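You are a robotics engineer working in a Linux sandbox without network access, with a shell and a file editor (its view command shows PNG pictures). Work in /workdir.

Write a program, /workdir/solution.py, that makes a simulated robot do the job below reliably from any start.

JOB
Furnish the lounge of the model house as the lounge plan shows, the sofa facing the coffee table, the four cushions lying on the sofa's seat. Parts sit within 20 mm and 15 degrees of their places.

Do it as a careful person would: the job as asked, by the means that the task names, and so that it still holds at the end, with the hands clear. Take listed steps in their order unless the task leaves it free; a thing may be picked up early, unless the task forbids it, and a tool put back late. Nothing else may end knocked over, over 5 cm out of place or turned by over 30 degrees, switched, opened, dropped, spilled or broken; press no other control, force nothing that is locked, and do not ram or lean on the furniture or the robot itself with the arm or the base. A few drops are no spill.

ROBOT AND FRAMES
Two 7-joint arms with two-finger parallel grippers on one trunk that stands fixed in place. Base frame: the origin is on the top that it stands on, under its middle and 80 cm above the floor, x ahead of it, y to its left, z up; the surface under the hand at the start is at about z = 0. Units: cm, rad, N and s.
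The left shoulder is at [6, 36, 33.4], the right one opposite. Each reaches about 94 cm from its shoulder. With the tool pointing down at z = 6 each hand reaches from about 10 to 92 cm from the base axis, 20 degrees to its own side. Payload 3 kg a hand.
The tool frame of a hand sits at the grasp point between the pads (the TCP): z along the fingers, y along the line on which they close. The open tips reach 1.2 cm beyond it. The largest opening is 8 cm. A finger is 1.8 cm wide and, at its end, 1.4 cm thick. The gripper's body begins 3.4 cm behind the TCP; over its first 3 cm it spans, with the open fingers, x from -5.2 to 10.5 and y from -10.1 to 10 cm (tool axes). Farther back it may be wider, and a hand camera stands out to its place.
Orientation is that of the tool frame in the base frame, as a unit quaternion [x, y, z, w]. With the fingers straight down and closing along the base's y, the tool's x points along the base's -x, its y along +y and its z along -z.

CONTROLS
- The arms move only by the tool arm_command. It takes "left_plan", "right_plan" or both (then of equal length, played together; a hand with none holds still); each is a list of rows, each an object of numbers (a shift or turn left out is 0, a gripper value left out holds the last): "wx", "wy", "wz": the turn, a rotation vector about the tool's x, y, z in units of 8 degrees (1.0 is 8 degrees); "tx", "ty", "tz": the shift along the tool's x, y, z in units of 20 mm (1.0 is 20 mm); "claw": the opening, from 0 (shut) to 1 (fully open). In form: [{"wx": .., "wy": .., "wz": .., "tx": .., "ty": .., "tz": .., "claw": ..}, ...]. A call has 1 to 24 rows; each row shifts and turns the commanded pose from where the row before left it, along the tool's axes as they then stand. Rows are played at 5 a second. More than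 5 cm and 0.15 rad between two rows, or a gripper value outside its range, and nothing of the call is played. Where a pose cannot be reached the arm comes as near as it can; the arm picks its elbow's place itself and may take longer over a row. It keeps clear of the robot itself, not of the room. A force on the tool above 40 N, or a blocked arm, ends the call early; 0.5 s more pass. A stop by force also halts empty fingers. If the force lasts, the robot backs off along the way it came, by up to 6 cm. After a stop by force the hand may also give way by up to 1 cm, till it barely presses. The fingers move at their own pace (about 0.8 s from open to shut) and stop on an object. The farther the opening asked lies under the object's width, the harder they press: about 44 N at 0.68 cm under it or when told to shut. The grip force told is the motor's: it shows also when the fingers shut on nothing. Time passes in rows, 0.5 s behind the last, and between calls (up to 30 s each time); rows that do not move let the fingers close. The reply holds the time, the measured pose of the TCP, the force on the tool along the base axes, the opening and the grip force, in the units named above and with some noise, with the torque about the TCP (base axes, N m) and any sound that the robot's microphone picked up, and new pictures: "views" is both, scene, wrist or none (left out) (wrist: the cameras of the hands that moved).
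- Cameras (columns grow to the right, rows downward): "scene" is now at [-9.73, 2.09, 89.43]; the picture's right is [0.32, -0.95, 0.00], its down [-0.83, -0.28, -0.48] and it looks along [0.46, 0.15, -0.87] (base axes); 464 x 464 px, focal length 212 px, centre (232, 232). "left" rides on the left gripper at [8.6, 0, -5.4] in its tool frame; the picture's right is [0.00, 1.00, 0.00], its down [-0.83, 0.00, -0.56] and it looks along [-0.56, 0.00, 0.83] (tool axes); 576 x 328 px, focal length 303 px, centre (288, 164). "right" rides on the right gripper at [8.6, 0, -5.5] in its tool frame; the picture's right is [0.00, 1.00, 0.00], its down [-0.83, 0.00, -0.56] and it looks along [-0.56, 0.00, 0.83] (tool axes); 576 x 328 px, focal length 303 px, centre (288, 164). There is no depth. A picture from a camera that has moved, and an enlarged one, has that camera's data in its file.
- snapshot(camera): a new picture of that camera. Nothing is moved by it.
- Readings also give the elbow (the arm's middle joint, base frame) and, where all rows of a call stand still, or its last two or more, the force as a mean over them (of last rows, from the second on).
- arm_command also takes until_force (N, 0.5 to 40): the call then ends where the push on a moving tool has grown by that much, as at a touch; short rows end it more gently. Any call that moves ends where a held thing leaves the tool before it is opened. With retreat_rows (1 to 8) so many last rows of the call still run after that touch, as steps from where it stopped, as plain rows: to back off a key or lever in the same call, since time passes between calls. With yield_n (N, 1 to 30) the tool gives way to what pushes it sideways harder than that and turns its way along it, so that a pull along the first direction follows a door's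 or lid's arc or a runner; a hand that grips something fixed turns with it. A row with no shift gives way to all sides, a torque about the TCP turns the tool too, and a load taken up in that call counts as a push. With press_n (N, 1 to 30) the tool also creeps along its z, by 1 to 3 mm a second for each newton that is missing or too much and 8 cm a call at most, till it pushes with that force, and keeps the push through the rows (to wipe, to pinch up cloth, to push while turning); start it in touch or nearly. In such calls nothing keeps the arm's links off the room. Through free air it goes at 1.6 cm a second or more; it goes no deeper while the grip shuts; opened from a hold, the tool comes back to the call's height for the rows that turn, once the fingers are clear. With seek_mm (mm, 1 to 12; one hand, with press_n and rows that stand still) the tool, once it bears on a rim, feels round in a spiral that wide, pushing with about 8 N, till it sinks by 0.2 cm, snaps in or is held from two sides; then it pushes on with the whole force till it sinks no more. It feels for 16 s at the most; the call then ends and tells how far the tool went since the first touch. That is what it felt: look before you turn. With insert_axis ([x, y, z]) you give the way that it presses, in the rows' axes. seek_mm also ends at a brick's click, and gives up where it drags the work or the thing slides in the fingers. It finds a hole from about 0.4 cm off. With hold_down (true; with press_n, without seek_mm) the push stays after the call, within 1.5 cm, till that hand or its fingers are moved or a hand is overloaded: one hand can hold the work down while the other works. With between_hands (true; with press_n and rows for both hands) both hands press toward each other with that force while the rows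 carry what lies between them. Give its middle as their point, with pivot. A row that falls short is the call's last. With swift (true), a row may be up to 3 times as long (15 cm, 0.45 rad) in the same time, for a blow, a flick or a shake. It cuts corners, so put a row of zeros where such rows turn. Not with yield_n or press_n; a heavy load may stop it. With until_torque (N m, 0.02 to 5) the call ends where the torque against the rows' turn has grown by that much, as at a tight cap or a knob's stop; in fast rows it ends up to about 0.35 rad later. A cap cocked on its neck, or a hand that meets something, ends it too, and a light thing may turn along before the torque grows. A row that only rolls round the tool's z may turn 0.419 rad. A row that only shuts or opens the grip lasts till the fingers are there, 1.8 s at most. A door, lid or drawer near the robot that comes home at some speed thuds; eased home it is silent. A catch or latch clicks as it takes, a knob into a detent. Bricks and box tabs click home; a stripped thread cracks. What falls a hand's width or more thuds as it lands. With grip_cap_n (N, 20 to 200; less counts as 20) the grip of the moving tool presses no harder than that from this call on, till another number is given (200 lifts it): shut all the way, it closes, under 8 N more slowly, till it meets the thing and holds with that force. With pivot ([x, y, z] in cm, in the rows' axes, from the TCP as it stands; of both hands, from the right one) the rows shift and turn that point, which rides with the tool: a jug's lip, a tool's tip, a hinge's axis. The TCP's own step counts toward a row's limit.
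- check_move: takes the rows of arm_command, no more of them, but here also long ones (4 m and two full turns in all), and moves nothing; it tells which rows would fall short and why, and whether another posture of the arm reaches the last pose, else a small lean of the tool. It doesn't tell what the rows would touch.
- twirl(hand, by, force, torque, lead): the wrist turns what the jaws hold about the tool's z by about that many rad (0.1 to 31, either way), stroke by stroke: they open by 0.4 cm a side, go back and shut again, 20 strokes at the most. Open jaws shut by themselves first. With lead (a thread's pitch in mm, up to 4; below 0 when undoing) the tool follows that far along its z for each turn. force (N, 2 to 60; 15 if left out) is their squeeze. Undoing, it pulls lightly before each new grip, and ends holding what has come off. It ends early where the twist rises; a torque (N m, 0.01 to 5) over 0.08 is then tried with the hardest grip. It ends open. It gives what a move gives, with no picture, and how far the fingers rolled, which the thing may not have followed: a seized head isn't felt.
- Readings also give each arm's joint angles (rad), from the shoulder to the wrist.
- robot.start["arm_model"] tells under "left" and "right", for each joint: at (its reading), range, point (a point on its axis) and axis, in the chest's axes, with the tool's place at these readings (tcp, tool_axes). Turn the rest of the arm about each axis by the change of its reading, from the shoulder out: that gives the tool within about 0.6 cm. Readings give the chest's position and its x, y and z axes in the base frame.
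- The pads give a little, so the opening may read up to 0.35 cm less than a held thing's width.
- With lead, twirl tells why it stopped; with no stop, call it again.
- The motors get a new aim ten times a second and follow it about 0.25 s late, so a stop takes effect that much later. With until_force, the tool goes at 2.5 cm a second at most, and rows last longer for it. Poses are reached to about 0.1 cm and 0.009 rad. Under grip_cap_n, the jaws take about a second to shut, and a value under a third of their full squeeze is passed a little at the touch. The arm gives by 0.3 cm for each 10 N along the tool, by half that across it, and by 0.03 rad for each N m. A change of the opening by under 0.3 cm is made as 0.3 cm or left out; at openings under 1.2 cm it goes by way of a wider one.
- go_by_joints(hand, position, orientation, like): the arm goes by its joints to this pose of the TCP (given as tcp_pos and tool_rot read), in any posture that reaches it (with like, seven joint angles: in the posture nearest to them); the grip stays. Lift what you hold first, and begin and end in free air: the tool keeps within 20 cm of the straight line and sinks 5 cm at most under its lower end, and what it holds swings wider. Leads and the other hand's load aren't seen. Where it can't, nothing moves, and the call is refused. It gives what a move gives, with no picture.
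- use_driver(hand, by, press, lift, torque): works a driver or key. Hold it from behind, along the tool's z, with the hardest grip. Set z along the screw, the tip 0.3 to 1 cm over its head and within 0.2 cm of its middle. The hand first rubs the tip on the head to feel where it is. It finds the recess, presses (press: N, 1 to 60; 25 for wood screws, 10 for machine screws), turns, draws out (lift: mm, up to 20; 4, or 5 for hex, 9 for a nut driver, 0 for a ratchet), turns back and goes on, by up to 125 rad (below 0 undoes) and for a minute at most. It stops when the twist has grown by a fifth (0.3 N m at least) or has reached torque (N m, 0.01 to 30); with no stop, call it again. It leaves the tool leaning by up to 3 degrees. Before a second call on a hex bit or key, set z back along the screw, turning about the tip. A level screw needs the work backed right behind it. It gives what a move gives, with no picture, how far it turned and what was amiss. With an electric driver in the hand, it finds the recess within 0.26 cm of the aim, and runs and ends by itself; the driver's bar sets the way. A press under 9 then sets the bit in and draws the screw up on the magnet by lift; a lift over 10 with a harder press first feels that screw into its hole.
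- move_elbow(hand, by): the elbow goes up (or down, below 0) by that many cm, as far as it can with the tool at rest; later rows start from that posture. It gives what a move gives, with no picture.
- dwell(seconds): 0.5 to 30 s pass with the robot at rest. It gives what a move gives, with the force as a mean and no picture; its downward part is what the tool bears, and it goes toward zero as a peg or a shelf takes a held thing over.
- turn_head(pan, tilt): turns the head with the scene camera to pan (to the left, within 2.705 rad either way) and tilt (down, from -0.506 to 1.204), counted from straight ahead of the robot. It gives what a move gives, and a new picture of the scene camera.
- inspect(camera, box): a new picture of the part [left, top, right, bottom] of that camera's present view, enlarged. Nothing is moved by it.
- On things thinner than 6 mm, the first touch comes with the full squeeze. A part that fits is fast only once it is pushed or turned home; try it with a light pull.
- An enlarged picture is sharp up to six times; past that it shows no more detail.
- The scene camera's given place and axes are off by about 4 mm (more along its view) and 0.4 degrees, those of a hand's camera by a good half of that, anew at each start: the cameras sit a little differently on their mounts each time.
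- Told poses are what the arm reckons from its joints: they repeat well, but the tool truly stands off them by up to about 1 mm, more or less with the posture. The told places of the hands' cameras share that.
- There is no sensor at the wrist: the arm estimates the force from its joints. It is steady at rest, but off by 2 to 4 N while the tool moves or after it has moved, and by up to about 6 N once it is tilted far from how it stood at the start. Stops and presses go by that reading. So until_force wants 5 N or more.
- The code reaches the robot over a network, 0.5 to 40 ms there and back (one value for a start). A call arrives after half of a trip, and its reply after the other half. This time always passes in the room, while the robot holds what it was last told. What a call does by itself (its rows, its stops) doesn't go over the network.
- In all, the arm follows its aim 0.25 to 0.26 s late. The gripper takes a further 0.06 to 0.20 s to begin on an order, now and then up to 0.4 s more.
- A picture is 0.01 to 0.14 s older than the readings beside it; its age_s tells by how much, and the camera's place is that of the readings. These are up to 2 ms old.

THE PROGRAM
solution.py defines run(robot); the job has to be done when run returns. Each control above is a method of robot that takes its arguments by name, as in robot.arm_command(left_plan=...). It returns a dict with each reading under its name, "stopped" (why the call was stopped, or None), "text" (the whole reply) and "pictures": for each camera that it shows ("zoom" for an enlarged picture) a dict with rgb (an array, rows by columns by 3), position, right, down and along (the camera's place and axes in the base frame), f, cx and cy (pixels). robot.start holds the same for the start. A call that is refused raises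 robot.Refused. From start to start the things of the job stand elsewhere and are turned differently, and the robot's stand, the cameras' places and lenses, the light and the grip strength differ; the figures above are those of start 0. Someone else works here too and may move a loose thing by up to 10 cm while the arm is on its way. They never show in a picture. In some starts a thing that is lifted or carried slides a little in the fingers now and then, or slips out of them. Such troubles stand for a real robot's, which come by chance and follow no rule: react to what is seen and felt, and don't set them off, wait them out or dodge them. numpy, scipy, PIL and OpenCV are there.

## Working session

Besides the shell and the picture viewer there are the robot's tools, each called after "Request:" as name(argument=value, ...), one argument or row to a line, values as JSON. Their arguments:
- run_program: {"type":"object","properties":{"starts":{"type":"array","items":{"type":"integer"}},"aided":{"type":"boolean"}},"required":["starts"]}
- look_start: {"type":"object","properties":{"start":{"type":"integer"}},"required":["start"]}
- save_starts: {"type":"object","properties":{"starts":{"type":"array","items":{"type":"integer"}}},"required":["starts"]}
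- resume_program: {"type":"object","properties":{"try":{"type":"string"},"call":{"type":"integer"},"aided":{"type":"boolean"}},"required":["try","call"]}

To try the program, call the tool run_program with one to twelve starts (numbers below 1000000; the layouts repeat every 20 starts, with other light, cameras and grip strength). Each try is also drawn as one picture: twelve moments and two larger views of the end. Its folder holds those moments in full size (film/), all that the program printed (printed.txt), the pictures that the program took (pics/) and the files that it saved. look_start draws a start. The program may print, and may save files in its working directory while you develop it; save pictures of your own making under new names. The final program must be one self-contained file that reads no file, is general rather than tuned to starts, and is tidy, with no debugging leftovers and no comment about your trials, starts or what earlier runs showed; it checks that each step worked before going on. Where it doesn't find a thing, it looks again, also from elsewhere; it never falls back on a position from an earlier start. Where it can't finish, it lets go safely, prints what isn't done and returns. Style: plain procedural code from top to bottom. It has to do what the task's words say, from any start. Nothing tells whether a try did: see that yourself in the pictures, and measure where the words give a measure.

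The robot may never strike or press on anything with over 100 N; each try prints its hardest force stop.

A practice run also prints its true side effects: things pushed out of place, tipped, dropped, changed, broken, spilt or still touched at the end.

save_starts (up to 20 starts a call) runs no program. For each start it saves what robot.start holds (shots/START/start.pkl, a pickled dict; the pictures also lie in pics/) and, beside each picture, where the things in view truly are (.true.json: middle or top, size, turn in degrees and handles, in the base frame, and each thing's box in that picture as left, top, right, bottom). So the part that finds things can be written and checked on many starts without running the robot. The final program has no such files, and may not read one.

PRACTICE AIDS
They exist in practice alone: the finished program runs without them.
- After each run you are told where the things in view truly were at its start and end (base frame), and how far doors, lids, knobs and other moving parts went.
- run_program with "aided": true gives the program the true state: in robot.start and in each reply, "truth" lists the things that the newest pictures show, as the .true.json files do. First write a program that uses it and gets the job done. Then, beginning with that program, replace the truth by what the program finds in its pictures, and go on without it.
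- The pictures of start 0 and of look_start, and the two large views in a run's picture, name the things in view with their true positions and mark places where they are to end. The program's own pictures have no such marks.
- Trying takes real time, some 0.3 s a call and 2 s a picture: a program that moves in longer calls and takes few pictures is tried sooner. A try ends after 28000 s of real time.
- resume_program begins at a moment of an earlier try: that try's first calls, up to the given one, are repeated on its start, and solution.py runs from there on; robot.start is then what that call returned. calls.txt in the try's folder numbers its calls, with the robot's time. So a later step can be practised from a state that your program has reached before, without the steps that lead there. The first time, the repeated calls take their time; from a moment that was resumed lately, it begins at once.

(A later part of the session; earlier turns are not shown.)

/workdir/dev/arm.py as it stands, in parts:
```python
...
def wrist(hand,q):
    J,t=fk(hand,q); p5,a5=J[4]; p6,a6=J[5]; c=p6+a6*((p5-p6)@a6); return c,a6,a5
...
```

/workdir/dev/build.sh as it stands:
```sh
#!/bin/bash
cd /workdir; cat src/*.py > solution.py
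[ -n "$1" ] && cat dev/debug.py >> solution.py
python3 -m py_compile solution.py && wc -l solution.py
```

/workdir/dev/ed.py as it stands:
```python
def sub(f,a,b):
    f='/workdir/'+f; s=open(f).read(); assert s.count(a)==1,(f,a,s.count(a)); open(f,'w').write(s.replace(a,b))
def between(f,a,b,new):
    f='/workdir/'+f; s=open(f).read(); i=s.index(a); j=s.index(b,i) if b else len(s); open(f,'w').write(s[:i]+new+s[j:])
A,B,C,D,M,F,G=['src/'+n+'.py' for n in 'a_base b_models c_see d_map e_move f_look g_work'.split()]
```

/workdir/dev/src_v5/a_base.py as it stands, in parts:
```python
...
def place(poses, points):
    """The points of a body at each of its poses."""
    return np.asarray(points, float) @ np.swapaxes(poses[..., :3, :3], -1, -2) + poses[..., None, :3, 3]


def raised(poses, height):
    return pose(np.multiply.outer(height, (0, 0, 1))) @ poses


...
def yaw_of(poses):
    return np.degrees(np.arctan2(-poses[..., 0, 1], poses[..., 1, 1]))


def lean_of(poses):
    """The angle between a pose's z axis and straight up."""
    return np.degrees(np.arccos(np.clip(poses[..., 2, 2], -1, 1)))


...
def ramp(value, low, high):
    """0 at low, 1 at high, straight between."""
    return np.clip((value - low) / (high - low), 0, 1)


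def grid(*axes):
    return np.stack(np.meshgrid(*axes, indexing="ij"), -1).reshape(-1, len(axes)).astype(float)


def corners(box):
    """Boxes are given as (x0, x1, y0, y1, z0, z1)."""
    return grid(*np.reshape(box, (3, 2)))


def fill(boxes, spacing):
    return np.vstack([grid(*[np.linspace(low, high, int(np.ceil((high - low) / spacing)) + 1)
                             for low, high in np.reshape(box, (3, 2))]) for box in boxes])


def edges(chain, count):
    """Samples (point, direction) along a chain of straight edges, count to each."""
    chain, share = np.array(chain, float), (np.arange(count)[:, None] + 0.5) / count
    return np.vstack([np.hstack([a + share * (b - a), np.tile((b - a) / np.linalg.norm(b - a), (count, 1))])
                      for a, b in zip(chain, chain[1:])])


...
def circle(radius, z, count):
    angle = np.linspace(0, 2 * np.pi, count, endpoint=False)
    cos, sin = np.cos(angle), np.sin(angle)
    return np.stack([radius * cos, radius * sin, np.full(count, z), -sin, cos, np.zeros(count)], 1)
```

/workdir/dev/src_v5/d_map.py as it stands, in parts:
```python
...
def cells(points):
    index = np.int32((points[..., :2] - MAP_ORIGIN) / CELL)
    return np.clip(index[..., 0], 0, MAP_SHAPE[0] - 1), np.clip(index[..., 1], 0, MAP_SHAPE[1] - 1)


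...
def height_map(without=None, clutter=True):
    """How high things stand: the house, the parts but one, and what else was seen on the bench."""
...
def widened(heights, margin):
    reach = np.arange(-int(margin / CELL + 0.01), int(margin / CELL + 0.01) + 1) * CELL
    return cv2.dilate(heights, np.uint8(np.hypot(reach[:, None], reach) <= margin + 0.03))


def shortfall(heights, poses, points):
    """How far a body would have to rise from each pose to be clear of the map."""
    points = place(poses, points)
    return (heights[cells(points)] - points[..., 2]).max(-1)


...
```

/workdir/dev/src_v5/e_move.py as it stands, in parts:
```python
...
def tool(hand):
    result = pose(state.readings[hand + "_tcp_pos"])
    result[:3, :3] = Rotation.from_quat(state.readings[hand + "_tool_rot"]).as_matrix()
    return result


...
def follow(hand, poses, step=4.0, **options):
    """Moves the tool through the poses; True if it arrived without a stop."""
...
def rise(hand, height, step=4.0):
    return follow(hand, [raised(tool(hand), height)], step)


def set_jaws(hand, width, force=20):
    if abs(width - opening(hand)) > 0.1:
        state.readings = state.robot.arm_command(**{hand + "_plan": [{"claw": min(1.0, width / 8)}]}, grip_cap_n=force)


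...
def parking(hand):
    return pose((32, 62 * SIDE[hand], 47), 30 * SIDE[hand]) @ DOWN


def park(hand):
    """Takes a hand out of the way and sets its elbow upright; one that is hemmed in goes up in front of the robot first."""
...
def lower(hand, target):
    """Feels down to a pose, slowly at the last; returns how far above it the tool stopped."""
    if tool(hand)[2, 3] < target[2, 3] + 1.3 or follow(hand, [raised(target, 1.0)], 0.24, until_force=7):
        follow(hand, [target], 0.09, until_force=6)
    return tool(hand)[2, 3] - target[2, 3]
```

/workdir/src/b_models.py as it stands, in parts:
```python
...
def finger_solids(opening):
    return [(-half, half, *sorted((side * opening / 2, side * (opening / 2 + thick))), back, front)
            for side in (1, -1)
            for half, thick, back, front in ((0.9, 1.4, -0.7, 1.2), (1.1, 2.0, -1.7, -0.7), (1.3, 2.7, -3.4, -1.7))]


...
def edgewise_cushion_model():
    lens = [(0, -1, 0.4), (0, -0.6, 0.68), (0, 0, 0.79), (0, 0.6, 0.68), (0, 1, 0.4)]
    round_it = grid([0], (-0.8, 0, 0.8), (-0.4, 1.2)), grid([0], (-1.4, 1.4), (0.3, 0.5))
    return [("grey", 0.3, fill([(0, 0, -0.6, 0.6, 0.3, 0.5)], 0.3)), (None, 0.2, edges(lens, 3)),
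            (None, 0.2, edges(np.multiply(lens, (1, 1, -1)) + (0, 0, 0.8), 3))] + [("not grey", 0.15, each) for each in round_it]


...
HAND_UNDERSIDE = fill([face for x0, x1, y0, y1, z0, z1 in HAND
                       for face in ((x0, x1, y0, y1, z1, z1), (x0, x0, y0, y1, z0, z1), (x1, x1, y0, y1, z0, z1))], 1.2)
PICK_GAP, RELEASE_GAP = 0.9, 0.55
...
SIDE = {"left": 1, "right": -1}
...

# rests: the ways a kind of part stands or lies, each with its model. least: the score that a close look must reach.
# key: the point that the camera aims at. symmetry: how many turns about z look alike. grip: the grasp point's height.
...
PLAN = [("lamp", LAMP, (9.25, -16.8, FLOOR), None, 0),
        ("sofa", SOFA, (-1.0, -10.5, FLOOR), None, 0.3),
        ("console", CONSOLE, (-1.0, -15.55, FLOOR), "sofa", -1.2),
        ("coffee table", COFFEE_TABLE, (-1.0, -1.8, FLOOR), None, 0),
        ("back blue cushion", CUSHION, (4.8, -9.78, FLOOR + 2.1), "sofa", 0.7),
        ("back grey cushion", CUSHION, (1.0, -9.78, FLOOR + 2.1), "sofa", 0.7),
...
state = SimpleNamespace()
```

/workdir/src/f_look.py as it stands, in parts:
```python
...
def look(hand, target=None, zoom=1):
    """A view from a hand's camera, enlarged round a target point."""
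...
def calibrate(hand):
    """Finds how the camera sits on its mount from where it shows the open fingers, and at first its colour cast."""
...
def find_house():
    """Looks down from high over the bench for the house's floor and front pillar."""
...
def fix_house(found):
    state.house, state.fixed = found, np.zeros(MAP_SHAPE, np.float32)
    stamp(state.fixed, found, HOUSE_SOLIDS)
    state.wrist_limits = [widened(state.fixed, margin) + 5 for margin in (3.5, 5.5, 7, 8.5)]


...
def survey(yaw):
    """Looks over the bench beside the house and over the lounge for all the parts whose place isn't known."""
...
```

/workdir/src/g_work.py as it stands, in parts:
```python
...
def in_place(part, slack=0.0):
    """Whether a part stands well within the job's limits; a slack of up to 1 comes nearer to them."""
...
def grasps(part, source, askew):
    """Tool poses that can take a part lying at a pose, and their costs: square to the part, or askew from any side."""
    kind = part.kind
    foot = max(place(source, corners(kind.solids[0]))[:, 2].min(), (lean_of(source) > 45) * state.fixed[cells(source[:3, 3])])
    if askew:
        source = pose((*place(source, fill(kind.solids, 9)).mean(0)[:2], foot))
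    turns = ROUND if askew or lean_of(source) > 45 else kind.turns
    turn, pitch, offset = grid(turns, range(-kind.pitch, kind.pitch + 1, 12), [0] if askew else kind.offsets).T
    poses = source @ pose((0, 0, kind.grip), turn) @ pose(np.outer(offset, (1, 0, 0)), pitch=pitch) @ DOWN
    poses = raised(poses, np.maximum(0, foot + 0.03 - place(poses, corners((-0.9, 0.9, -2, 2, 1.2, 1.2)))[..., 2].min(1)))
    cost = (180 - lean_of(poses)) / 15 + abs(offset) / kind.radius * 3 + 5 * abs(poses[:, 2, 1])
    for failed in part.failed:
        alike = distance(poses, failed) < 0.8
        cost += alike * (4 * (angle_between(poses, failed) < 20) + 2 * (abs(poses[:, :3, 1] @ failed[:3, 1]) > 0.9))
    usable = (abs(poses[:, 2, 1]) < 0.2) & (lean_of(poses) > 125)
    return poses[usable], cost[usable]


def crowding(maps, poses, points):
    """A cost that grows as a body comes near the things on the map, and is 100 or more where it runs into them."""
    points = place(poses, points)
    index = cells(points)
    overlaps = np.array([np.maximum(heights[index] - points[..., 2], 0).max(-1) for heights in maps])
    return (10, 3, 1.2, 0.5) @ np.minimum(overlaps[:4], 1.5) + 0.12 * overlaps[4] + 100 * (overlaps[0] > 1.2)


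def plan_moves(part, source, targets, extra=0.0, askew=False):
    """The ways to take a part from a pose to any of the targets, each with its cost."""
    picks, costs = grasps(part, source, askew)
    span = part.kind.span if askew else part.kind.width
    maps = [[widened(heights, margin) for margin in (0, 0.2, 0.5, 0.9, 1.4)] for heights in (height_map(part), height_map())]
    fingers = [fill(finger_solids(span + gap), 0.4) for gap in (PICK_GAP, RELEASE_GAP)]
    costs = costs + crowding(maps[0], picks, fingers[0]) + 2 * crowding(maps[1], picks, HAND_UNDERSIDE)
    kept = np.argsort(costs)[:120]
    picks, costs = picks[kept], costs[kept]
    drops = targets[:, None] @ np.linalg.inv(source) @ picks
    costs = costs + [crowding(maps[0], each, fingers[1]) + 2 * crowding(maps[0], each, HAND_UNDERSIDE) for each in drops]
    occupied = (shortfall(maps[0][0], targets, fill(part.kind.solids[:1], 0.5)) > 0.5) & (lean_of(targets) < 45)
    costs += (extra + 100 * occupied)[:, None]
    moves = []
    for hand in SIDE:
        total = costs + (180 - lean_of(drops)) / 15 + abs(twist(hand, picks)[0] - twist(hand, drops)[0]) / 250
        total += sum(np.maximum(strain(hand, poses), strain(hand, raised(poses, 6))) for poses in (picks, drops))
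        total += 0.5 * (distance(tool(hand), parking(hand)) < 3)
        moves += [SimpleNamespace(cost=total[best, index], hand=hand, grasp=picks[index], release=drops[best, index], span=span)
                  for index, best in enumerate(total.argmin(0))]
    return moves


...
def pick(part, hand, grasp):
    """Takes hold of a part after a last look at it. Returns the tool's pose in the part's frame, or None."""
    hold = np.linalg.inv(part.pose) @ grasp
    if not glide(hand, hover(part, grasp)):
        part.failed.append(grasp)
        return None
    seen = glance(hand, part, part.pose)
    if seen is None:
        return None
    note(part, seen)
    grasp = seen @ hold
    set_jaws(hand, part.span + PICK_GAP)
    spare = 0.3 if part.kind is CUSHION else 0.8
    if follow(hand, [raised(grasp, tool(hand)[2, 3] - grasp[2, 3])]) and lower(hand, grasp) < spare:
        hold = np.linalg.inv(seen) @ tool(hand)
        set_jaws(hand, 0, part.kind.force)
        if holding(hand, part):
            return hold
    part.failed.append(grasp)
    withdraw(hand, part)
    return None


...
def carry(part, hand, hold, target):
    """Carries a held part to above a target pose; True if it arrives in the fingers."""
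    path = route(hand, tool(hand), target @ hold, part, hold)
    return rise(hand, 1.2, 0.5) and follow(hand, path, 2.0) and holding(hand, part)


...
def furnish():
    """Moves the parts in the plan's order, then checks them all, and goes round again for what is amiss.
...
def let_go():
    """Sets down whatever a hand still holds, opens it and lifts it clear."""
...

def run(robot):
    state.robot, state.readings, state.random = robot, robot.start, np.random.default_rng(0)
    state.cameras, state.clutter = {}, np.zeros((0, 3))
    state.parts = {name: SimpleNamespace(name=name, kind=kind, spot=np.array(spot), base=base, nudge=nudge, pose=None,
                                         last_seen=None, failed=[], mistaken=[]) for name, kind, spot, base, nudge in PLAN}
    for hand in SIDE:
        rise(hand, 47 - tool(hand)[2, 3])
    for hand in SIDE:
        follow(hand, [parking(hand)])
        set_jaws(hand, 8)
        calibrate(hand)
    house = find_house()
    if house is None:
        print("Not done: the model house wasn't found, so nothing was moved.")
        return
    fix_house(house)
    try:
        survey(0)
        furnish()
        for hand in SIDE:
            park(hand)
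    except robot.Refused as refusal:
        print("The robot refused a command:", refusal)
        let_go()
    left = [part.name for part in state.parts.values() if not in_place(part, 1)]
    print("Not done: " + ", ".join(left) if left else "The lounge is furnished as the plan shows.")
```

```bash
cd /workdir && cp -r src dev/src_v6 && awk 'length>120{print FILENAME":"FNR": "$0}' src/*.py; cat src/*.py > /tmp/s.py; python3 -m pyflakes /tmp/s.py 2>&1 | head; python3 - <<'EOF'
import ast,re
s=open('/tmp/s.py').read(); t=ast.parse(s)
names=[n.name for n in t.body if isinstance(n,ast.FunctionDef)]+[x.id for n in t.body if isinstance(n,ast.Assign) for tg in n.targets for x in ast.walk(tg) if isinstance(x,ast.Name)]
print([n for n in names if len(re.findall(r'\b'+n+r'\b',s))<2])
EOF
```

```text
src/b_models.py:32:     arms = [np.vstack([edges([(x, 2.6, 3.7), (x, -2.2, 3.7)], 5) for x in (9.65 * side, 9.25 * side)]) for side in (1, -1)]
src/b_models.py:49:             (None, 0.2, edges(np.multiply(lens, (1, 1, -1)) + (0, 0, 0.8), 3))] + [("not grey", 0.15, each) for each in round_it]
src/b_models.py:57:             (None, 0.25, circle(1.05, 0.42, 20)), (None, 0.25, circle(0.77, 8.33, 16)), (None, 0.13, circle(1.1, 6.4, 16))]
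src/b_models.py:73:     stems = ((-3, 0.3, 1.62, 10), (69, 0.7, 1.37, 45), (143, 0.5, 1.52, 30), (217, 0.62, 1.6, 40), (283, 0.66, 1.53, 43))
src/b_models.py:108:                 (-15, 60, -150, -80, 0, 30), (-25, 60, 50, 150, 0, 42), (27, 60, -80, 50, 0, 42)]  # the workshop round it
src/b_models.py:112: # turns, offsets, pitch: the grasps allowed. force: the grip's limit in N. span: its width when taken askew, if it can be.
src/c_see.py:79:                 du, dv, dw = (matrix[:, :3] @ np.float32(samples[:, 3:].T)).reshape(len(poses), 3, -1).transpose(1, 0, 2)
src/e_move.py:40:     cramped = np.tensordot((100, 4, 2, 1), [(limit[cells(wrist)] > wrist[..., 2]).any(0) for limit in state.wrist_limits], 1)
src/e_move.py:142:     """Takes a hand out of the way and sets its elbow upright; one that is hemmed in goes up in front of the robot first."""
src/f_look.py:63:             views = [look(hand, target, zoom)] + [look(hand, target, zoom) for each in poses[1:] if follow(hand, [each])]
src/f_look.py:109:     taken = [other.pose for other in state.parts.values() if other.kind is kind and other is not part and other.pose is not None]
src/g_work.py:11:         wanted = pose((*base.pose[:2, 3], 0), yaw_of(state.house) + turn) @ pose(part.spot + (0, part.nudge, 0) - (*base.spot[:2], 0))
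src/g_work.py:33:     foot = max(place(source, corners(kind.solids[0]))[:, 2].min(), (lean_of(source) > 45) * state.fixed[cells(source[:3, 3])])
src/g_work.py:39:     poses = raised(poses, np.maximum(0, foot + 0.03 - place(poses, corners((-0.9, 0.9, -2, 2, 1.2, 1.2)))[..., 2].min(1)))
src/g_work.py:60:     maps = [[widened(heights, margin) for margin in (0, 0.2, 0.5, 0.9, 1.4)] for heights in (height_map(part), height_map())]
src/g_work.py:66:     costs = costs + [crowding(maps[0], each, fingers[1]) + 2 * crowding(maps[0], each, HAND_UNDERSIDE) for each in drops]
src/g_work.py:74:         moves += [SimpleNamespace(cost=total[best, index], hand=hand, grasp=picks[index], release=drops[best, index], span=span)
src/g_work.py:87:     cost = sum(strain(hand, pose(spots + (0, 0, 8)) @ DOWN) for hand in SIDE) + 3 * ramp(room, 6, 0) + 1000 * (room < 0.5)
src/g_work.py:100:     where the other hand or another grasp can take the part. A part that has fallen over is first stood up at such a spot.
src/g_work.py:160:     rise(hand, max(0, shortfall(widened(height_map(), 1), tool(hand), fill(finger_solids(8) + finger_solids(5), 0.7)) + 1))
src/g_work.py:186:     arrived = (carry(part, hand, hold, target) and follow(hand, [raised(release, tool(hand)[2, 3] - release[2, 3])], 1.0)
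src/g_work.py:247:                                          last_seen=None, failed=[], mistaken=[]) for name, kind, spot, base, nudge in PLAN}
python3.13: No module named pyflakes
['run']
```

```bash
cd /workdir && python3 - <<'EOF'
exec(open('dev/ed.py').read())
sub(B,"""    arms = [np.vstack([edges([(x, 2.6, 3.7), (x, -2.2, 3.7)], 5) for x in (9.65 * side, 9.25 * side)]) for side in (1, -1)]
""","""    arms = [np.vstack([edges([(x, 2.6, 3.7), (x, -2.2, 3.7)], 5) for x in (9.65 * side, 9.25 * side)])
            for side in (1, -1)]
""")
sub(B,"""    round_it = grid([0], (-0.8, 0, 0.8), (-0.4, 1.2)), grid([0], (-1.4, 1.4), (0.3, 0.5))
""","")
sub(B,"""(0, 0, 0.8), 3))] + [("not grey", 0.15, each) for each in round_it]""","""(0, 0, 0.8), 3)),
            ("not grey", 0.15, grid([0], (-0.8, 0, 0.8), (-0.4, 1.2))),
            ("not grey", 0.15, grid([0], (-1.4, 1.4), (0.3, 0.5)))]""")
sub(B,"""(None, 0.25, circle(0.77, 8.33, 16)), (None, 0.13, circle(1.1, 6.4, 16))]""","""(None, 0.25, circle(0.77, 8.33, 16)),
            (None, 0.13, circle(1.1, 6.4, 16))]""")
sub(B,"""(143, 0.5, 1.52, 30), (217, 0.62, 1.6, 40), (283, 0.66, 1.53, 43))""","""(143, 0.5, 1.52, 30), (217, 0.62, 1.6, 40),
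             (283, 0.66, 1.53, 43))""")
sub(B,"  # the workshop round it","  # the workshop")
between(B,"# rests: the ways a kind","ROUND = ",'''# The kinds of part.
#   rests: the ways it stands or lies, each with its model     least: the score that a close look must reach
#   key: the point that the camera aims at                     symmetry: how many turns about z look alike
#   grip: the height of the grasp point                        turns, offsets, pitch: the grasps allowed
#   force: the limit of the grip in N                          span: its width when taken askew, if it can be
# The palm is taken across its narrow side, where its leaves don't tip it.
''')
sub(C,"""                du, dv, dw = (matrix[:, :3] @ np.float32(samples[:, 3:].T)).reshape(len(poses), 3, -1).transpose(1, 0, 2)
""","""                tangents = matrix[:, :3] @ np.float32(samples[:, 3:].T)
                du, dv, dw = tangents.reshape(len(poses), 3, -1).transpose(1, 0, 2)
""")
sub(M,"""    cramped = np.tensordot((100, 4, 2, 1), [(limit[cells(wrist)] > wrist[..., 2]).any(0) for limit in state.wrist_limits], 1)
""","""    cramped = sum(weight * (limit[cells(wrist)] > wrist[..., 2]).any(0)
                  for weight, limit in zip((100, 4, 2, 1), state.wrist_limits))
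""")
sub(M,"Takes a hand out of the way and sets its elbow upright; one that is hemmed in goes up in front of the robot first.","Takes a hand out of the way and sets its elbow upright; one that is hemmed in first goes up before the robot.")
sub(F,"""            views = [look(hand, target, zoom)] + [look(hand, target, zoom) for each in poses[1:] if follow(hand, [each])]
""","""            views = [look(hand, target, zoom)]
            views += [look(hand, target, zoom) for each in poses[1:] if follow(hand, [each])]
""")
sub(F,"""    taken = [other.pose for other in state.parts.values() if other.kind is kind and other is not part and other.pose is not None]
""","""    taken = [other.pose for other in state.parts.values()
             if other.kind is kind and other is not part and other.pose is not None]
""")
sub(G,"""        wanted = pose((*base.pose[:2, 3], 0), yaw_of(state.house) + turn) @ pose(part.spot + (0, part.nudge, 0) - (*base.spot[:2], 0))
""","""        offset = part.spot + (0, part.nudge, 0) - (*base.spot[:2], 0)
        wanted = pose((*base.pose[:2, 3], 0), yaw_of(state.house) + turn) @ pose(offset)
""")
sub(G,"""    kind = part.kind
    foot = max(place(source, corners(kind.solids[0]))[:, 2].min(), (lean_of(source) > 45) * state.fixed[cells(source[:3, 3])])
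""","""    kind, fallen = part.kind, lean_of(source) > 45
    foot = max(place(source, corners(kind.solids[0]))[:, 2].min(), fallen * state.fixed[cells(source[:3, 3])])
""")
sub(G,"ROUND if askew or lean_of(source) > 45 else","ROUND if askew or fallen else")
sub(G,"""    poses = raised(poses, np.maximum(0, foot + 0.03 - place(poses, corners((-0.9, 0.9, -2, 2, 1.2, 1.2)))[..., 2].min(1)))
""","""    tips = place(poses, corners((-0.9, 0.9, -2, 2, 1.2, 1.2)))[..., 2].min(1)
    poses = raised(poses, np.maximum(0, foot + 0.03 - tips))
""")
between(G,"    maps = [[widened(heights, margin)","    moves = []\n",'''    without, whole = [[widened(heights, margin) for margin in (0, 0.2, 0.5, 0.9, 1.4)]
                      for heights in (height_map(part), height_map())]
    taking, releasing = [fill(finger_solids(span + gap), 0.4) for gap in (PICK_GAP, RELEASE_GAP)]
    costs = costs + crowding(without, picks, taking) + 2 * crowding(whole, picks, HAND_UNDERSIDE)
    kept = np.argsort(costs)[:120]
    picks, costs = picks[kept], costs[kept]
    drops = targets[:, None] @ np.linalg.inv(source) @ picks
    costs = costs + [crowding(without, each, releasing) + 2 * crowding(without, each, HAND_UNDERSIDE) for each in drops]
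    occupied = (shortfall(without[0], targets, fill(part.kind.solids[:1], 0.5)) > 0.5) & (lean_of(targets) < 45)
    costs += (extra + 100 * occupied)[:, None]
''')
sub(G,"""        moves += [SimpleNamespace(cost=total[best, index], hand=hand, grasp=picks[index], release=drops[best, index], span=span)
                  for index, best in enumerate(total.argmin(0))]
""","""        for index, best in enumerate(total.argmin(0)):
            moves.append(SimpleNamespace(cost=total[best, index], hand=hand, span=span,
                                         grasp=picks[index], release=drops[best, index]))
""")
sub(G,"""for hand in SIDE) + 3 * ramp(room, 6, 0) + 1000 * (room < 0.5)
    cost += 2 * ramp(in_the_open, 13, 7) + np.linalg.norm(spots - part.last_seen, axis=1) / 40
""","""for hand in SIDE) + 3 * ramp(room, 6, 0)
    cost += 1000 * (room < 0.5) + 2 * ramp(in_the_open, 13, 7) + np.linalg.norm(spots - part.last_seen, axis=1) / 40
""")
sub(G,"""A part that has fallen over is first stood up at such a spot.
    A small part that is hemmed in""","""A part that has fallen over is first stood up at such
    a spot. A small part that is hemmed in""")
sub(G,"""    rise(hand, max(0, shortfall(widened(height_map(), 1), tool(hand), fill(finger_solids(8) + finger_solids(5), 0.7)) + 1))
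""","""    sweep = fill(finger_solids(8) + finger_solids(5), 0.7)
    rise(hand, max(0, shortfall(widened(height_map(), 1), tool(hand), sweep) + 1))
""")
sub(G,"""    arrived = (carry(part, hand, hold, target) and follow(hand, [raised(release, tool(hand)[2, 3] - release[2, 3])], 1.0)
               and lower(hand, release) < 1.3)
""","""    arrived = carry(part, hand, hold, target) and move_over(hand, release, 1.0) and lower(hand, release) < 1.3
""")
sub(G,"follow(hand, [raised(grasp, tool(hand)[2, 3] - grasp[2, 3])]) and","move_over(hand, grasp) and")
sub(M,'''def set_jaws(''','''def move_over(hand, target, step=4.0):
    """Takes the tool to straight above a pose, at the height that it has."""
    return follow(hand, [raised(target, tool(hand)[2, 3] - target[2, 3])], step)


def set_jaws(''')
between(G,"def run(robot):",None,'''def get_ready():
    """Lifts both hands out of the way, opens them and checks their cameras."""
    for hand in SIDE:
        rise(hand, 47 - tool(hand)[2, 3])
    for hand in SIDE:
        follow(hand, [parking(hand)])
        set_jaws(hand, 8)
        calibrate(hand)


def run(robot):
    state.robot, state.readings, state.random = robot, robot.start, np.random.default_rng(0)
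    state.cameras, state.clutter, state.parts = {}, np.zeros((0, 3)), {}
    for name, kind, spot, base, nudge in PLAN:
        state.parts[name] = SimpleNamespace(name=name, kind=kind, spot=np.array(spot), base=base, nudge=nudge,
                                            pose=None, last_seen=None, failed=[], mistaken=[])
    try:
        get_ready()
        house = find_house()
        if house is None:
            print("Not done: the model house wasn't found, so nothing was moved.")
            return
        fix_house(house)
        survey(0)
        furnish()
        for hand in SIDE:
            park(hand)
    except robot.Refused as refusal:
        print("The robot refused a command:", refusal)
        let_go()
    left = [part.name for part in state.parts.values() if not in_place(part, 1)]
    print("Not done: " + ", ".join(left) if left else "The lounge is furnished as the plan shows.")
''')
EOF
awk 'length>120{print FILENAME":"FNR": "$0}' src/*.py; dev/build.sh debug; python3 dev/plantest.py 10 14
```

```text
1198 solution.py
10 lamp:l3 sofa:r9/24 cons:l4 tabl:l1 c>:r8 c:l4 c:l3 c:l4 c:l6/12 (palm 11) palm>:r11/5 palm>:l6/29 palm:l1 t 21
14 lamp>:l4 lamp:r1 sofa:r1 cons:l6^9 tabl:l1 c:l8 c:l8 c:r8/12 c:l9 palm:l2 t 15
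```

Request:
run_program(
  starts=[130],
  aided=true,
)

```text
start 130: the program ran to its end; ended at 774 s after 495 calls; force stops 0; side effects: none; picture: runs/032_start130/film.png
truly, at the start (base frame, cm): miniature grey sofa middle [30.0, 48.0, 3.2], turned 0.0 degrees; miniature console table middle [36.4, 6.0, 1.9], turned -98.0 degrees; miniature floor lamp middle [33.6, -3.5, 4.2], turned -12.0 degrees; miniature coffee table middle [39.1, -2.2, 1.1], turned 8.0 degrees; miniature box tree middle [59.7, 36.3, 12.8], turned -90.0 degrees; keep box lid middle [65.6, -15.0, 5.9], turned to -0.0 degrees (shut 0.0, open 105.0); model house middle [45.0, 46.0, 20.6], turned -90.0 degrees; miniature log middle [58.9, 37.8, 4.7], turned -90.0 degrees; wooden keep box middle [66.0, -15.0, 2.8], turned -90.0 degrees; miniature log middle [58.7, 37.0, 4.4], turned -90.0 degrees; miniature log middle [59.0, 38.5, 4.4], turned -90.0 degrees; miniature log middle [58.7, 38.4, 3.5], turned -90.0 degrees; miniature log middle [59.0, 36.5, 3.4], turned -90.0 degrees; miniature rug middle [62.4, 1.2, 0.1], its own corners [[55.4, 6.7, 0.1], [55.3, -3.2, 0.1], [69.2, -4.0, 0.1], [69.3, 5.8, 0.1]], 100% lying open; miniature log middle [58.9, 39.0, 3.4], turned -90.0 degrees; miniature armchair middle [48.0, -4.5, 1.8], turned -10.0 degrees
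truly, at the end (base frame, cm): miniature grey sofa middle [43.9, 35.8, 3.2], turned -90.0 degrees; miniature cushion middle [49.4, 37.0, 3.7], turned 179.0 degrees; miniature cushion middle [45.7, 37.2, 3.7], turned 0.0 degrees; miniature cushion middle [41.7, 37.2, 3.7], turned 0.0 degrees; miniature cushion middle [37.8, 37.2, 3.7], turned 90.0 degrees; miniature console table middle [43.7, 29.6, 3.1], turned -90.0 degrees; miniature potted palm middle [47.1, 29.7, 6.0], turned -92.0 degrees; miniature floor lamp middle [54.2, 29.2, 5.4], turned -93.0 degrees; miniature coffee table middle [44.1, 43.9, 2.3], turned 90.0 degrees; curing box door middle [51.0, -49.6, 15.2], turned to 0.0 degrees (shut 0.0, open 115.0); miniature dining table middle [42.8, 64.4, 3.4], turned -90.0 degrees; miniature dining chair middle [39.0, 60.8, 3.5], turned -90.0 degrees; miniature dining chair middle [42.4, 61.0, 3.5], turned -90.0 degrees
truly, parts that move: keep box lid turns from 0 (shut) to 105 (open) degrees: -0 at the start, -0 to -0 on the way, -0 at the end; curing box door turns from 0 (shut) to 115 (open) degrees: 0 at the start, 0 to 0 on the way, 0 at the end; miniature lamp switch slides from 0 (shut) to 4 (open) mm: 0 at the start, 0 to 0 on the way, 0 at the end; curing time dial turns from -60 (shut) to 60 (open) degrees: -60 at the start, -60 to -60 on the way, -60 at the end; curing box start button slides from 0 (shut) to 3 (open) mm: -0 at the start, -0 to -0 on the way, -0 at the end
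The lounge is furnished as the plan shows.
```

Request:
run_program(
  starts=[120,141,123,126,127,129,131,136,137,138,139,135],
  aided=true,
)

```text
start 120: the simulator could not run this start; take another

start 141: the program did not end by itself; ended at 73 s after 52 calls; force stops 0; side effects: none; picture: runs/033_start141/film.png
truly, at the start (base frame, cm): miniature grey sofa middle [30.0, 28.0, 3.2], turned 0.0 degrees; miniature cushion middle [42.5, -31.7, 0.4], turned -59.0 degrees; miniature console table middle [35.3, -15.0, 1.9], turned -88.0 degrees; miniature potted palm middle [47.0, -30.6, 1.1], turned 5.0 degrees; miniature floor lamp middle [41.4, -27.3, 4.2], turned -176.0 degrees; miniature coffee table middle [38.8, -21.9, 1.1], turned -77.0 degrees; miniature box tree middle [59.7, 16.3, 12.8], turned -90.0 degrees; miniature log middle [58.7, 17.0, 4.4], turned -90.0 degrees; miniature log middle [58.9, 17.8, 4.7], turned -90.0 degrees; miniature log middle [59.0, 18.5, 4.4], turned -90.0 degrees; miniature log middle [58.7, 18.4, 3.5], turned -90.0 degrees; model house middle [45.0, 26.0, 20.6], turned -90.0 degrees; soft dusting brush middle [37.5, -39.6, 0.5], turned -1.0 degrees; resin armchair print middle [48.5, -46.1, 2.2], turned 0.0 degrees; miniature armchair middle [48.0, -24.5, 1.8], turned -10.0 degrees; floor veneer strip middle [52.0, -35.7, 0.1], turned 2.0 degrees
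truly, at the end (base frame, cm): miniature grey sofa middle [30.0, 28.0, 3.2], turned 0.0 degrees; miniature cushion middle [25.5, -13.8, 0.4], turned 143.0 degrees; miniature cushion middle [19.8, -24.7, 0.4], turned -88.0 degrees; miniature cushion middle [25.7, -22.0, 0.4], turned 98.0 degrees; miniature console table middle [35.3, -15.0, 1.9], turned -88.0 degrees; miniature floor lamp middle [41.4, -27.3, 4.2], turned -176.0 degrees; miniature coffee table middle [38.8, -21.9, 1.1], turned -77.0 degrees; miniature book middle [28.6, -28.7, 0.2], turned -80.0 degrees; miniature log middle [22.9, -34.0, 0.7], turned -90.0 degrees; miniature book middle [28.0, -26.0, 0.2], turned -105.0 degrees; miniature book middle [28.0, -31.4, 0.2], turned -55.0 degrees; miniature log middle [23.8, -35.2, 0.7], turned -90.0 degrees; miniature vase middle [33.5, -27.0, 0.9], turned -90.0 degrees; log dish middle [23.5, -36.5, 0.7], turned -90.0 degrees; miniature log middle [23.2, -37.1, 0.7], turned -90.0 degrees; miniature fruit bowl middle [33.5, -30.5, 0.4], turned -90.0 degrees
truly, parts that move: keep box lid turns from 0 (shut) to 105 (open) degrees: -0 at the start, -0 to -0 on the way, -0 at the end; engraver hood turns from 0 (shut) to 135 (open) degrees: -0 at the start, -0 to -0 on the way, -0 at the end; right work clamp turns from 0 (shut) to 90 (open) degrees: 90 at the start, 90 to 90 on the way, 90 at the end; curing box door turns from 0 (shut) to 115 (open) degrees: 0 at the start, 0 to 0 on the way, 0 at the end

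start 123: the program ran to its end; ended at 1600 s after 1110 calls; force stops 0; side effects: none; picture: runs/033_start123/film.png
truly, at the start (base frame, cm): miniature grey sofa middle [30.0, 58.0, 3.2], turned 0.0 degrees; miniature console table middle [35.3, 14.4, 1.9], turned -84.0 degrees; miniature floor lamp middle [30.5, -5.2, 4.2], turned 108.0 degrees; miniature coffee table middle [39.9, 5.2, 1.1], turned -80.0 degrees; miniature box tree middle [59.7, 46.3, 12.8], turned -90.0 degrees; keep box lid middle [65.6, -5.0, 5.9], turned to -0.0 degrees (shut 0.0, open 105.0); miniature armchair middle [48.0, 5.5, 1.8], turned -10.0 degrees; model house middle [45.0, 56.0, 20.6], turned -90.0 degrees; miniature armchair middle [47.5, 13.5, 1.8], turned 5.0 degrees; miniature rug middle [62.4, 11.2, 0.1], its own corners [[55.4, 16.7, 0.1], [55.3, 6.8, 0.1], [69.2, 6.0, 0.1], [69.3, 15.8, 0.1]], 100% lying open; wooden keep box middle [66.0, -5.0, 2.8], turned -90.0 degrees; floor veneer strip middle [52.0, -2.5, 0.1], turned 0.0 degrees; floor veneer strip middle [52.0, -5.7, 0.1], turned 2.0 degrees; miniature log middle [58.9, 47.8, 4.7], turned -90.0 degrees; miniature log middle [59.0, 48.5, 4.4], turned -90.0 degrees; miniature log middle [58.7, 47.0, 4.4], turned -90.0 degrees
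truly, at the end (base frame, cm): miniature grey sofa middle [44.1, 45.6, 3.2], turned -90.0 degrees; miniature cushion middle [39.6, 41.1, 1.6], turned -145.0 degrees; miniature cushion middle [46.0, 47.0, 3.7], turned 0.0 degrees; miniature cushion middle [42.0, 47.0, 3.7], turned 90.0 degrees; miniature cushion middle [49.6, 47.0, 3.7], turned -180.0 degrees; miniature console table middle [44.0, 39.4, 3.1], turned -90.0 degrees; miniature potted palm middle [47.6, 39.4, 6.0], turned -94.0 degrees; miniature floor lamp middle [54.4, 39.1, 5.4], turned -89.0 degrees; miniature coffee table middle [44.1, 54.1, 2.3], turned -90.0 degrees; curing box door middle [51.0, -39.6, 15.2], turned to 0.0 degrees (shut 0.0, open 115.0); miniature dining chair middle [39.0, 70.8, 3.5], turned -90.0 degrees; miniature dining table middle [42.8, 74.4, 3.4], turned -90.0 degrees
truly, parts that move: keep box lid turns from 0 (shut) to 105 (open) degrees: -0 at the start, -0 to -0 on the way, -0 at the end; curing box door turns from 0 (shut) to 115 (open) degrees: 0 at the start, 0 to 0 on the way, 0 at the end; miniature lamp switch slides from 0 (shut) to 4 (open) mm: 0 at the start, 0 to 0 on the way, 0 at the end
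Not done: front blue cushion

start 126: the simulator could not run this start; take another

start 127: the simulator could not run this start; take another

start 129: the simulator could not run this start; take another

start 131: the program did not end by itself; ended at 80 s after 62 calls; force stops 0; side effects: none; picture: runs/033_start131/film.png
truly, at the start (base frame, cm): miniature grey sofa middle [25.0, 58.0, 3.2], turned 0.0 degrees; miniature console table middle [29.5, 15.3, 1.9], turned -105.0 degrees; miniature floor lamp middle [34.5, -5.3, 4.2], turned -74.0 degrees; miniature coffee table middle [35.0, 5.5, 1.1], turned -80.0 degrees; miniature box tree middle [54.7, 46.3, 12.8], turned -90.0 degrees; keep box lid middle [60.6, -5.0, 5.9], turned to -0.0 degrees (shut 0.0, open 105.0); model house middle [40.0, 56.0, 20.6], turned -90.0 degrees; wooden keep box middle [61.0, -5.0, 2.8], turned -90.0 degrees; miniature rug middle [57.4, 11.2, 0.1], its own corners [[50.4, 16.6, 0.1], [50.3, 6.8, 0.1], [64.2, 6.0, 0.1], [64.3, 15.8, 0.1]], 100% lying open; miniature armchair middle [43.0, 5.5, 1.8], turned -10.0 degrees; miniature armchair middle [42.5, 13.5, 1.8], turned 5.0 degrees; floor veneer strip middle [47.0, -2.5, 0.1], turned 0.0 degrees; miniature log middle [53.9, 47.8, 4.7], turned -90.0 degrees; miniature log middle [53.7, 47.0, 4.4], turned -90.0 degrees; miniature log middle [54.0, 48.5, 4.4], turned -90.0 degrees; floor veneer strip middle [47.0, -5.7, 0.1], turned 2.0 degrees
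truly, at the end (base frame, cm): miniature grey sofa middle [25.0, 58.0, 3.2], turned 0.0 degrees; miniature cushion middle [15.7, 17.6, 0.4], turned -94.0 degrees; miniature cushion middle [14.9, 13.5, 0.4], turned 87.0 degrees; miniature cushion middle [20.0, 5.6, 0.4], turned -4.0 degrees; miniature console table middle [29.5, 15.3, 1.9], turned -105.0 degrees; miniature potted palm middle [25.8, 9.4, 1.1], turned -21.0 degrees; miniature floor lamp middle [34.5, -5.3, 4.2], turned -74.0 degrees; miniature coffee table middle [35.0, 5.5, 1.1], turned -80.0 degrees; model house middle [40.0, 56.0, 20.6], turned -90.0 degrees; miniature dining chair middle [34.0, 70.8, 3.5], turned -90.0 degrees; miniature dining chair middle [37.4, 71.0, 3.5], turned -90.0 degrees; miniature armchair middle [42.5, 13.5, 1.8], turned 5.0 degrees; miniature dining table middle [37.8, 74.4, 3.4], turned -90.0 degrees; curing box door middle [46.0, -39.6, 15.2], turned to 0.0 degrees (shut 0.0, open 115.0)
truly, parts that move: keep box lid turns from 0 (shut) to 105 (open) degrees: -0 at the start, -0 to -0 on the way, -0 at the end; curing box door turns from 0 (shut) to 115 (open) degrees: 0 at the start, 0 to 0 on the way, 0 at the end

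start 136: the program ran to its end; ended at 1877 s after 1237 calls; force stops 0; side effects: none; picture: runs/033_start136/film.png
truly, at the start (base frame, cm): miniature grey sofa middle [30.0, 28.0, 3.2], turned 0.0 degrees; miniature console table middle [36.6, -15.0, 1.9], turned -89.0 degrees; miniature floor lamp middle [41.5, -33.1, 4.2], turned 6.0 degrees; miniature coffee table middle [38.7, -22.5, 1.1], turned 17.0 degrees; miniature box tree middle [59.7, 16.3, 12.8], turned -90.0 degrees; miniature log middle [58.9, 17.8, 4.7], turned -90.0 degrees; miniature log middle [58.7, 17.0, 4.4], turned -90.0 degrees; miniature log middle [59.0, 18.5, 4.4], turned -90.0 degrees; model house middle [45.0, 26.0, 20.6], turned -90.0 degrees; miniature log middle [59.0, 16.5, 3.4], turned -90.0 degrees; miniature log middle [58.7, 18.4, 3.5], turned -90.0 degrees; miniature log middle [58.9, 19.0, 3.4], turned -90.0 degrees; miniature armchair middle [48.0, -24.5, 1.8], turned -10.0 degrees; miniature armchair middle [47.5, -16.5, 1.8], turned 5.0 degrees; soft dusting brush middle [37.5, -39.6, 0.5], turned -1.0 degrees; floor veneer strip middle [52.0, -32.5, 0.1], turned 0.0 degrees
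truly, at the end (base frame, cm): miniature grey sofa middle [44.1, 15.9, 3.2], turned -90.0 degrees; miniature cushion middle [38.1, 17.0, 3.7], turned 90.0 degrees; miniature cushion middle [46.1, 17.2, 3.7], turned 90.0 degrees; miniature cushion middle [42.0, 17.3, 3.7], turned -89.0 degrees; miniature cushion middle [49.6, 17.2, 3.7], turned -89.0 degrees; miniature console table middle [36.6, -21.1, 2.1], turned -94.0 degrees; miniature floor lamp middle [54.3, 9.2, 5.4], turned -90.0 degrees; miniature coffee table middle [38.7, -22.5, 1.1], turned 17.0 degrees; curing box door middle [51.0, -69.6, 15.2], turned to 0.0 degrees (shut 0.0, open 115.0); engraver hood middle [38.9, 93.0, 26.3], turned to -0.0 degrees (shut 0.0, open 135.0); grey paint pot lid middle [39.5, -65.0, 5.4], turned -90.0 degrees
truly, parts that move: keep box lid turns from 0 (shut) to 105 (open) degrees: -0 at the start, -0 to -0 on the way, -0 at the end; engraver hood turns from 0 (shut) to 135 (open) degrees: -0 at the start, -0 to -0 on the way, -0 at the end; right work clamp turns from 0 (shut) to 90 (open) degrees: 90 at the start, 90 to 90 on the way, 90 at the end; curing box door turns from 0 (shut) to 115 (open) degrees: 0 at the start, 0 to 0 on the way, 0 at the end; miniature lamp switch slides from 0 (shut) to 4 (open) mm: 0 at the start, 0 to 0 on the way, 0 at the end
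Not done: console, coffee table, palm

start 137: the simulator could not run this start; take another

start 138: the program ran to its end; ended at 1061 s after 482 calls; force stops 1, the hardest at 40 N; side effects: none; picture: runs/033_start138/film.png
truly, at the start (base frame, cm): miniature grey sofa middle [30.0, 68.0, 3.2], turned 0.0 degrees; miniature console table middle [35.8, 24.7, 1.9], turned -85.0 degrees; miniature potted palm middle [40.8, 14.8, 1.1], turned -165.0 degrees; miniature floor lamp middle [46.4, 9.5, 4.2], turned -177.0 degrees; miniature coffee table middle [33.3, 18.5, 1.1], turned -89.0 degrees; keep box lid middle [65.6, 5.0, 5.9], turned to -0.0 degrees (shut 0.0, open 105.0); miniature box tree middle [59.7, 56.3, 12.8], turned -90.0 degrees; resin armchair print middle [48.5, -6.1, 2.2], turned 0.0 degrees; wooden keep box middle [66.0, 5.0, 2.8], turned -90.0 degrees; floor veneer strip middle [52.0, 4.3, 0.1], turned 2.0 degrees; floor veneer strip middle [52.9, 8.2, 0.1], turned 3.0 degrees; curing box door middle [51.0, -29.6, 15.2], turned to 0.0 degrees (shut 0.0, open 115.0); sanding block middle [66.0, -8.5, 1.5], turned 0.0 degrees; steel drip tray middle [48.5, -9.6, 0.6], turned -90.0 degrees; model house middle [45.0, 66.0, 20.6], turned -90.0 degrees; resin footstool print middle [48.5, -13.6, 1.5], turned 0.0 degrees
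truly, at the end (base frame, cm): miniature grey sofa middle [44.0, 55.7, 3.2], turned -90.0 degrees; miniature cushion middle [38.2, 56.9, 3.7], turned 90.0 degrees; miniature cushion middle [41.8, 57.0, 3.7], turned -90.0 degrees; miniature cushion middle [45.8, 57.0, 3.7], turned 0.0 degrees; miniature cushion middle [49.5, 57.1, 3.7], turned -90.0 degrees; miniature console table middle [43.7, 49.1, 3.1], turned -90.0 degrees; miniature potted palm middle [47.1, 49.2, 6.0], turned -90.0 degrees; miniature floor lamp middle [54.1, 49.0, 5.4], turned -93.0 degrees; miniature coffee table middle [44.1, 64.1, 2.3], turned 90.0 degrees; miniature box tree middle [59.7, 56.3, 12.8], turned -90.0 degrees
truly, parts that move: keep box lid turns from 0 (shut) to 105 (open) degrees: -0 at the start, -0 to -0 on the way, -0 at the end; curing box door turns from 0 (shut) to 115 (open) degrees: 0 at the start, 0 to 0 on the way, 0 at the end; miniature lamp switch slides from 0 (shut) to 4 (open) mm: 0 at the start, 0 to 0 on the way, 0 at the end; curing box start button slides from 0 (shut) to 3 (open) mm: -0 at the start, -0 to -0 on the way, -0 at the end; curing time dial turns from -60 (shut) to 60 (open) degrees: -60 at the start, -60 to -60 on the way, -60 at the end; curing turntable turns from 0 (shut) to 360 (open) degrees: -0 at the start, -0 to -0 on the way, -0 at the end
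The lounge is furnished as the plan shows.

start 139: the simulator could not run this start; take another

start 135: the program ran to its end; ended at 923 s after 481 calls; force stops 0; side effects: none; picture: runs/033_start135/film.png
truly, at the start (base frame, cm): miniature grey sofa middle [30.0, 28.0, 3.2], turned 0.0 degrees; miniature cushion middle [20.3, -26.5, 0.4], turned -174.0 degrees; miniature console table middle [32.7, -15.8, 1.9], turned -89.0 degrees; miniature floor lamp middle [45.7, -31.7, 4.2], turned 35.0 degrees; miniature coffee table middle [38.9, -21.8, 1.1], turned -91.0 degrees; miniature box tree middle [59.7, 16.3, 12.8], turned -90.0 degrees; keep box lid middle [65.6, -35.0, 5.9], turned to -0.0 degrees (shut 0.0, open 105.0); model house middle [45.0, 26.0, 20.6], turned -90.0 degrees; miniature log middle [58.9, 17.8, 4.7], turned -90.0 degrees; miniature log middle [58.7, 17.0, 4.4], turned -90.0 degrees; miniature log middle [59.0, 18.5, 4.4], turned -90.0 degrees; miniature log middle [58.7, 18.4, 3.5], turned -90.0 degrees; miniature log middle [59.0, 16.5, 3.4], turned -90.0 degrees; miniature log middle [58.9, 19.0, 3.4], turned -90.0 degrees; resin armchair print middle [48.5, -46.1, 2.2], turned 0.0 degrees; wooden keep box middle [66.0, -35.0, 2.8], turned -90.0 degrees
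truly, at the end (base frame, cm): miniature grey sofa middle [44.0, 15.5, 3.2], turned -90.0 degrees; miniature cushion middle [38.1, 17.0, 3.7], turned 90.0 degrees; miniature cushion middle [42.0, 17.1, 3.7], turned 180.0 degrees; miniature cushion middle [46.0, 16.9, 3.7], turned 0.0 degrees; miniature cushion middle [49.7, 17.0, 3.7], turned 0.0 degrees; miniature console table middle [44.0, 9.4, 3.1], turned -91.0 degrees; miniature potted palm middle [47.4, 9.4, 6.0], turned -94.0 degrees; miniature floor lamp middle [54.1, 9.1, 5.4], turned -93.0 degrees; miniature coffee table middle [44.0, 24.2, 2.3], turned -90.0 degrees; curing box door middle [51.0, -69.6, 15.2], turned to 0.0 degrees (shut 0.0, open 115.0); engraver hood middle [38.9, 93.0, 26.3], turned to -0.0 degrees (shut 0.0, open 135.0); grey paint pot lid middle [39.5, -65.0, 5.4], turned -90.0 degrees; right work clamp middle [46.8, 84.8, 12.0], turned to 90.0 degrees (shut 0.0, open 90.0)
truly, parts that move: keep box lid turns from 0 (shut) to 105 (open) degrees: -0 at the start, -0 to -0 on the way, -0 at the end; curing box door turns from 0 (shut) to 115 (open) degrees: 0 at the start, 0 to 0 on the way, 0 at the end; engraver hood turns from 0 (shut) to 135 (open) degrees: -0 at the start, -0 to -0 on the way, -0 at the end; right work clamp turns from 0 (shut) to 90 (open) degrees: 90 at the start, 90 to 90 on the way, 90 at the end; miniature lamp switch slides from 0 (shut) to 4 (open) mm: -0 at the start, -0 to -0 on the way, 0 at the end
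The lounge is furnished as the plan shows.
```

```bash
cd /workdir; free -m; ls runs/033_start141 runs/033_start131; for s in 141 131; do echo "-- $s"; tail -3 runs/033_start$s/printed.txt 2>/dev/null| cut -c1-200; tail -2 runs/033_start$s/log.txt 2>/dev/null | cut -c1-150; tail -2 runs/033_start$s/calls.txt | cut -c1-150; done; ls -d runs/033*; df -h /workdir | tail -1; du -sh runs
```

```text
               total        used        free      shared  buff/cache   available
Mem:            3984         306        3758          13          86        3678
Swap:              0           0           0
runs/033_start131:
calls.txt
film
film.png
log.txt
pics
printed.txt
solution.py

runs/033_start141:
calls.txt
film
film.png
log.txt
pics
printed.txt
solution.py
-- 141
[ 52]  scan [24.2, -23.3, 0.0] 1 0 views [16, 17, 18, 19]
[ 52]    search floor lamp 0.50 err -11.10,20.72,-2.93 yaw 170 lean 87/0; 0.45
51 73.0 s arm_command
52 73.0 s snapshot
-- 131
[ 52]    search cushion 0.89 err 0.09,0.02,0.00 yaw -0 lean 0/0 tint 0.14; 0.88 err 0.07,-0.07,0.00 yaw -0 lean 0/0 tint 0.12; 0.85 err 0.10,-0.04,0.0
[ 52]    search potted palm 0.67 err 0.16,-0.09,-0.05 yaw 3 lean 0/0; 0.35
61 79.9 s arm_command
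62 80.3 s snapshot
runs/033_start120
runs/033_start123
runs/033_start126
runs/033_start127
runs/033_start129
runs/033_start131
runs/033_start135
runs/033_start136
runs/033_start137
runs/033_start138
runs/033_start139
runs/033_start141
/dev/vda        252G  7.0G   75G   9% /
5.6G	runs
```

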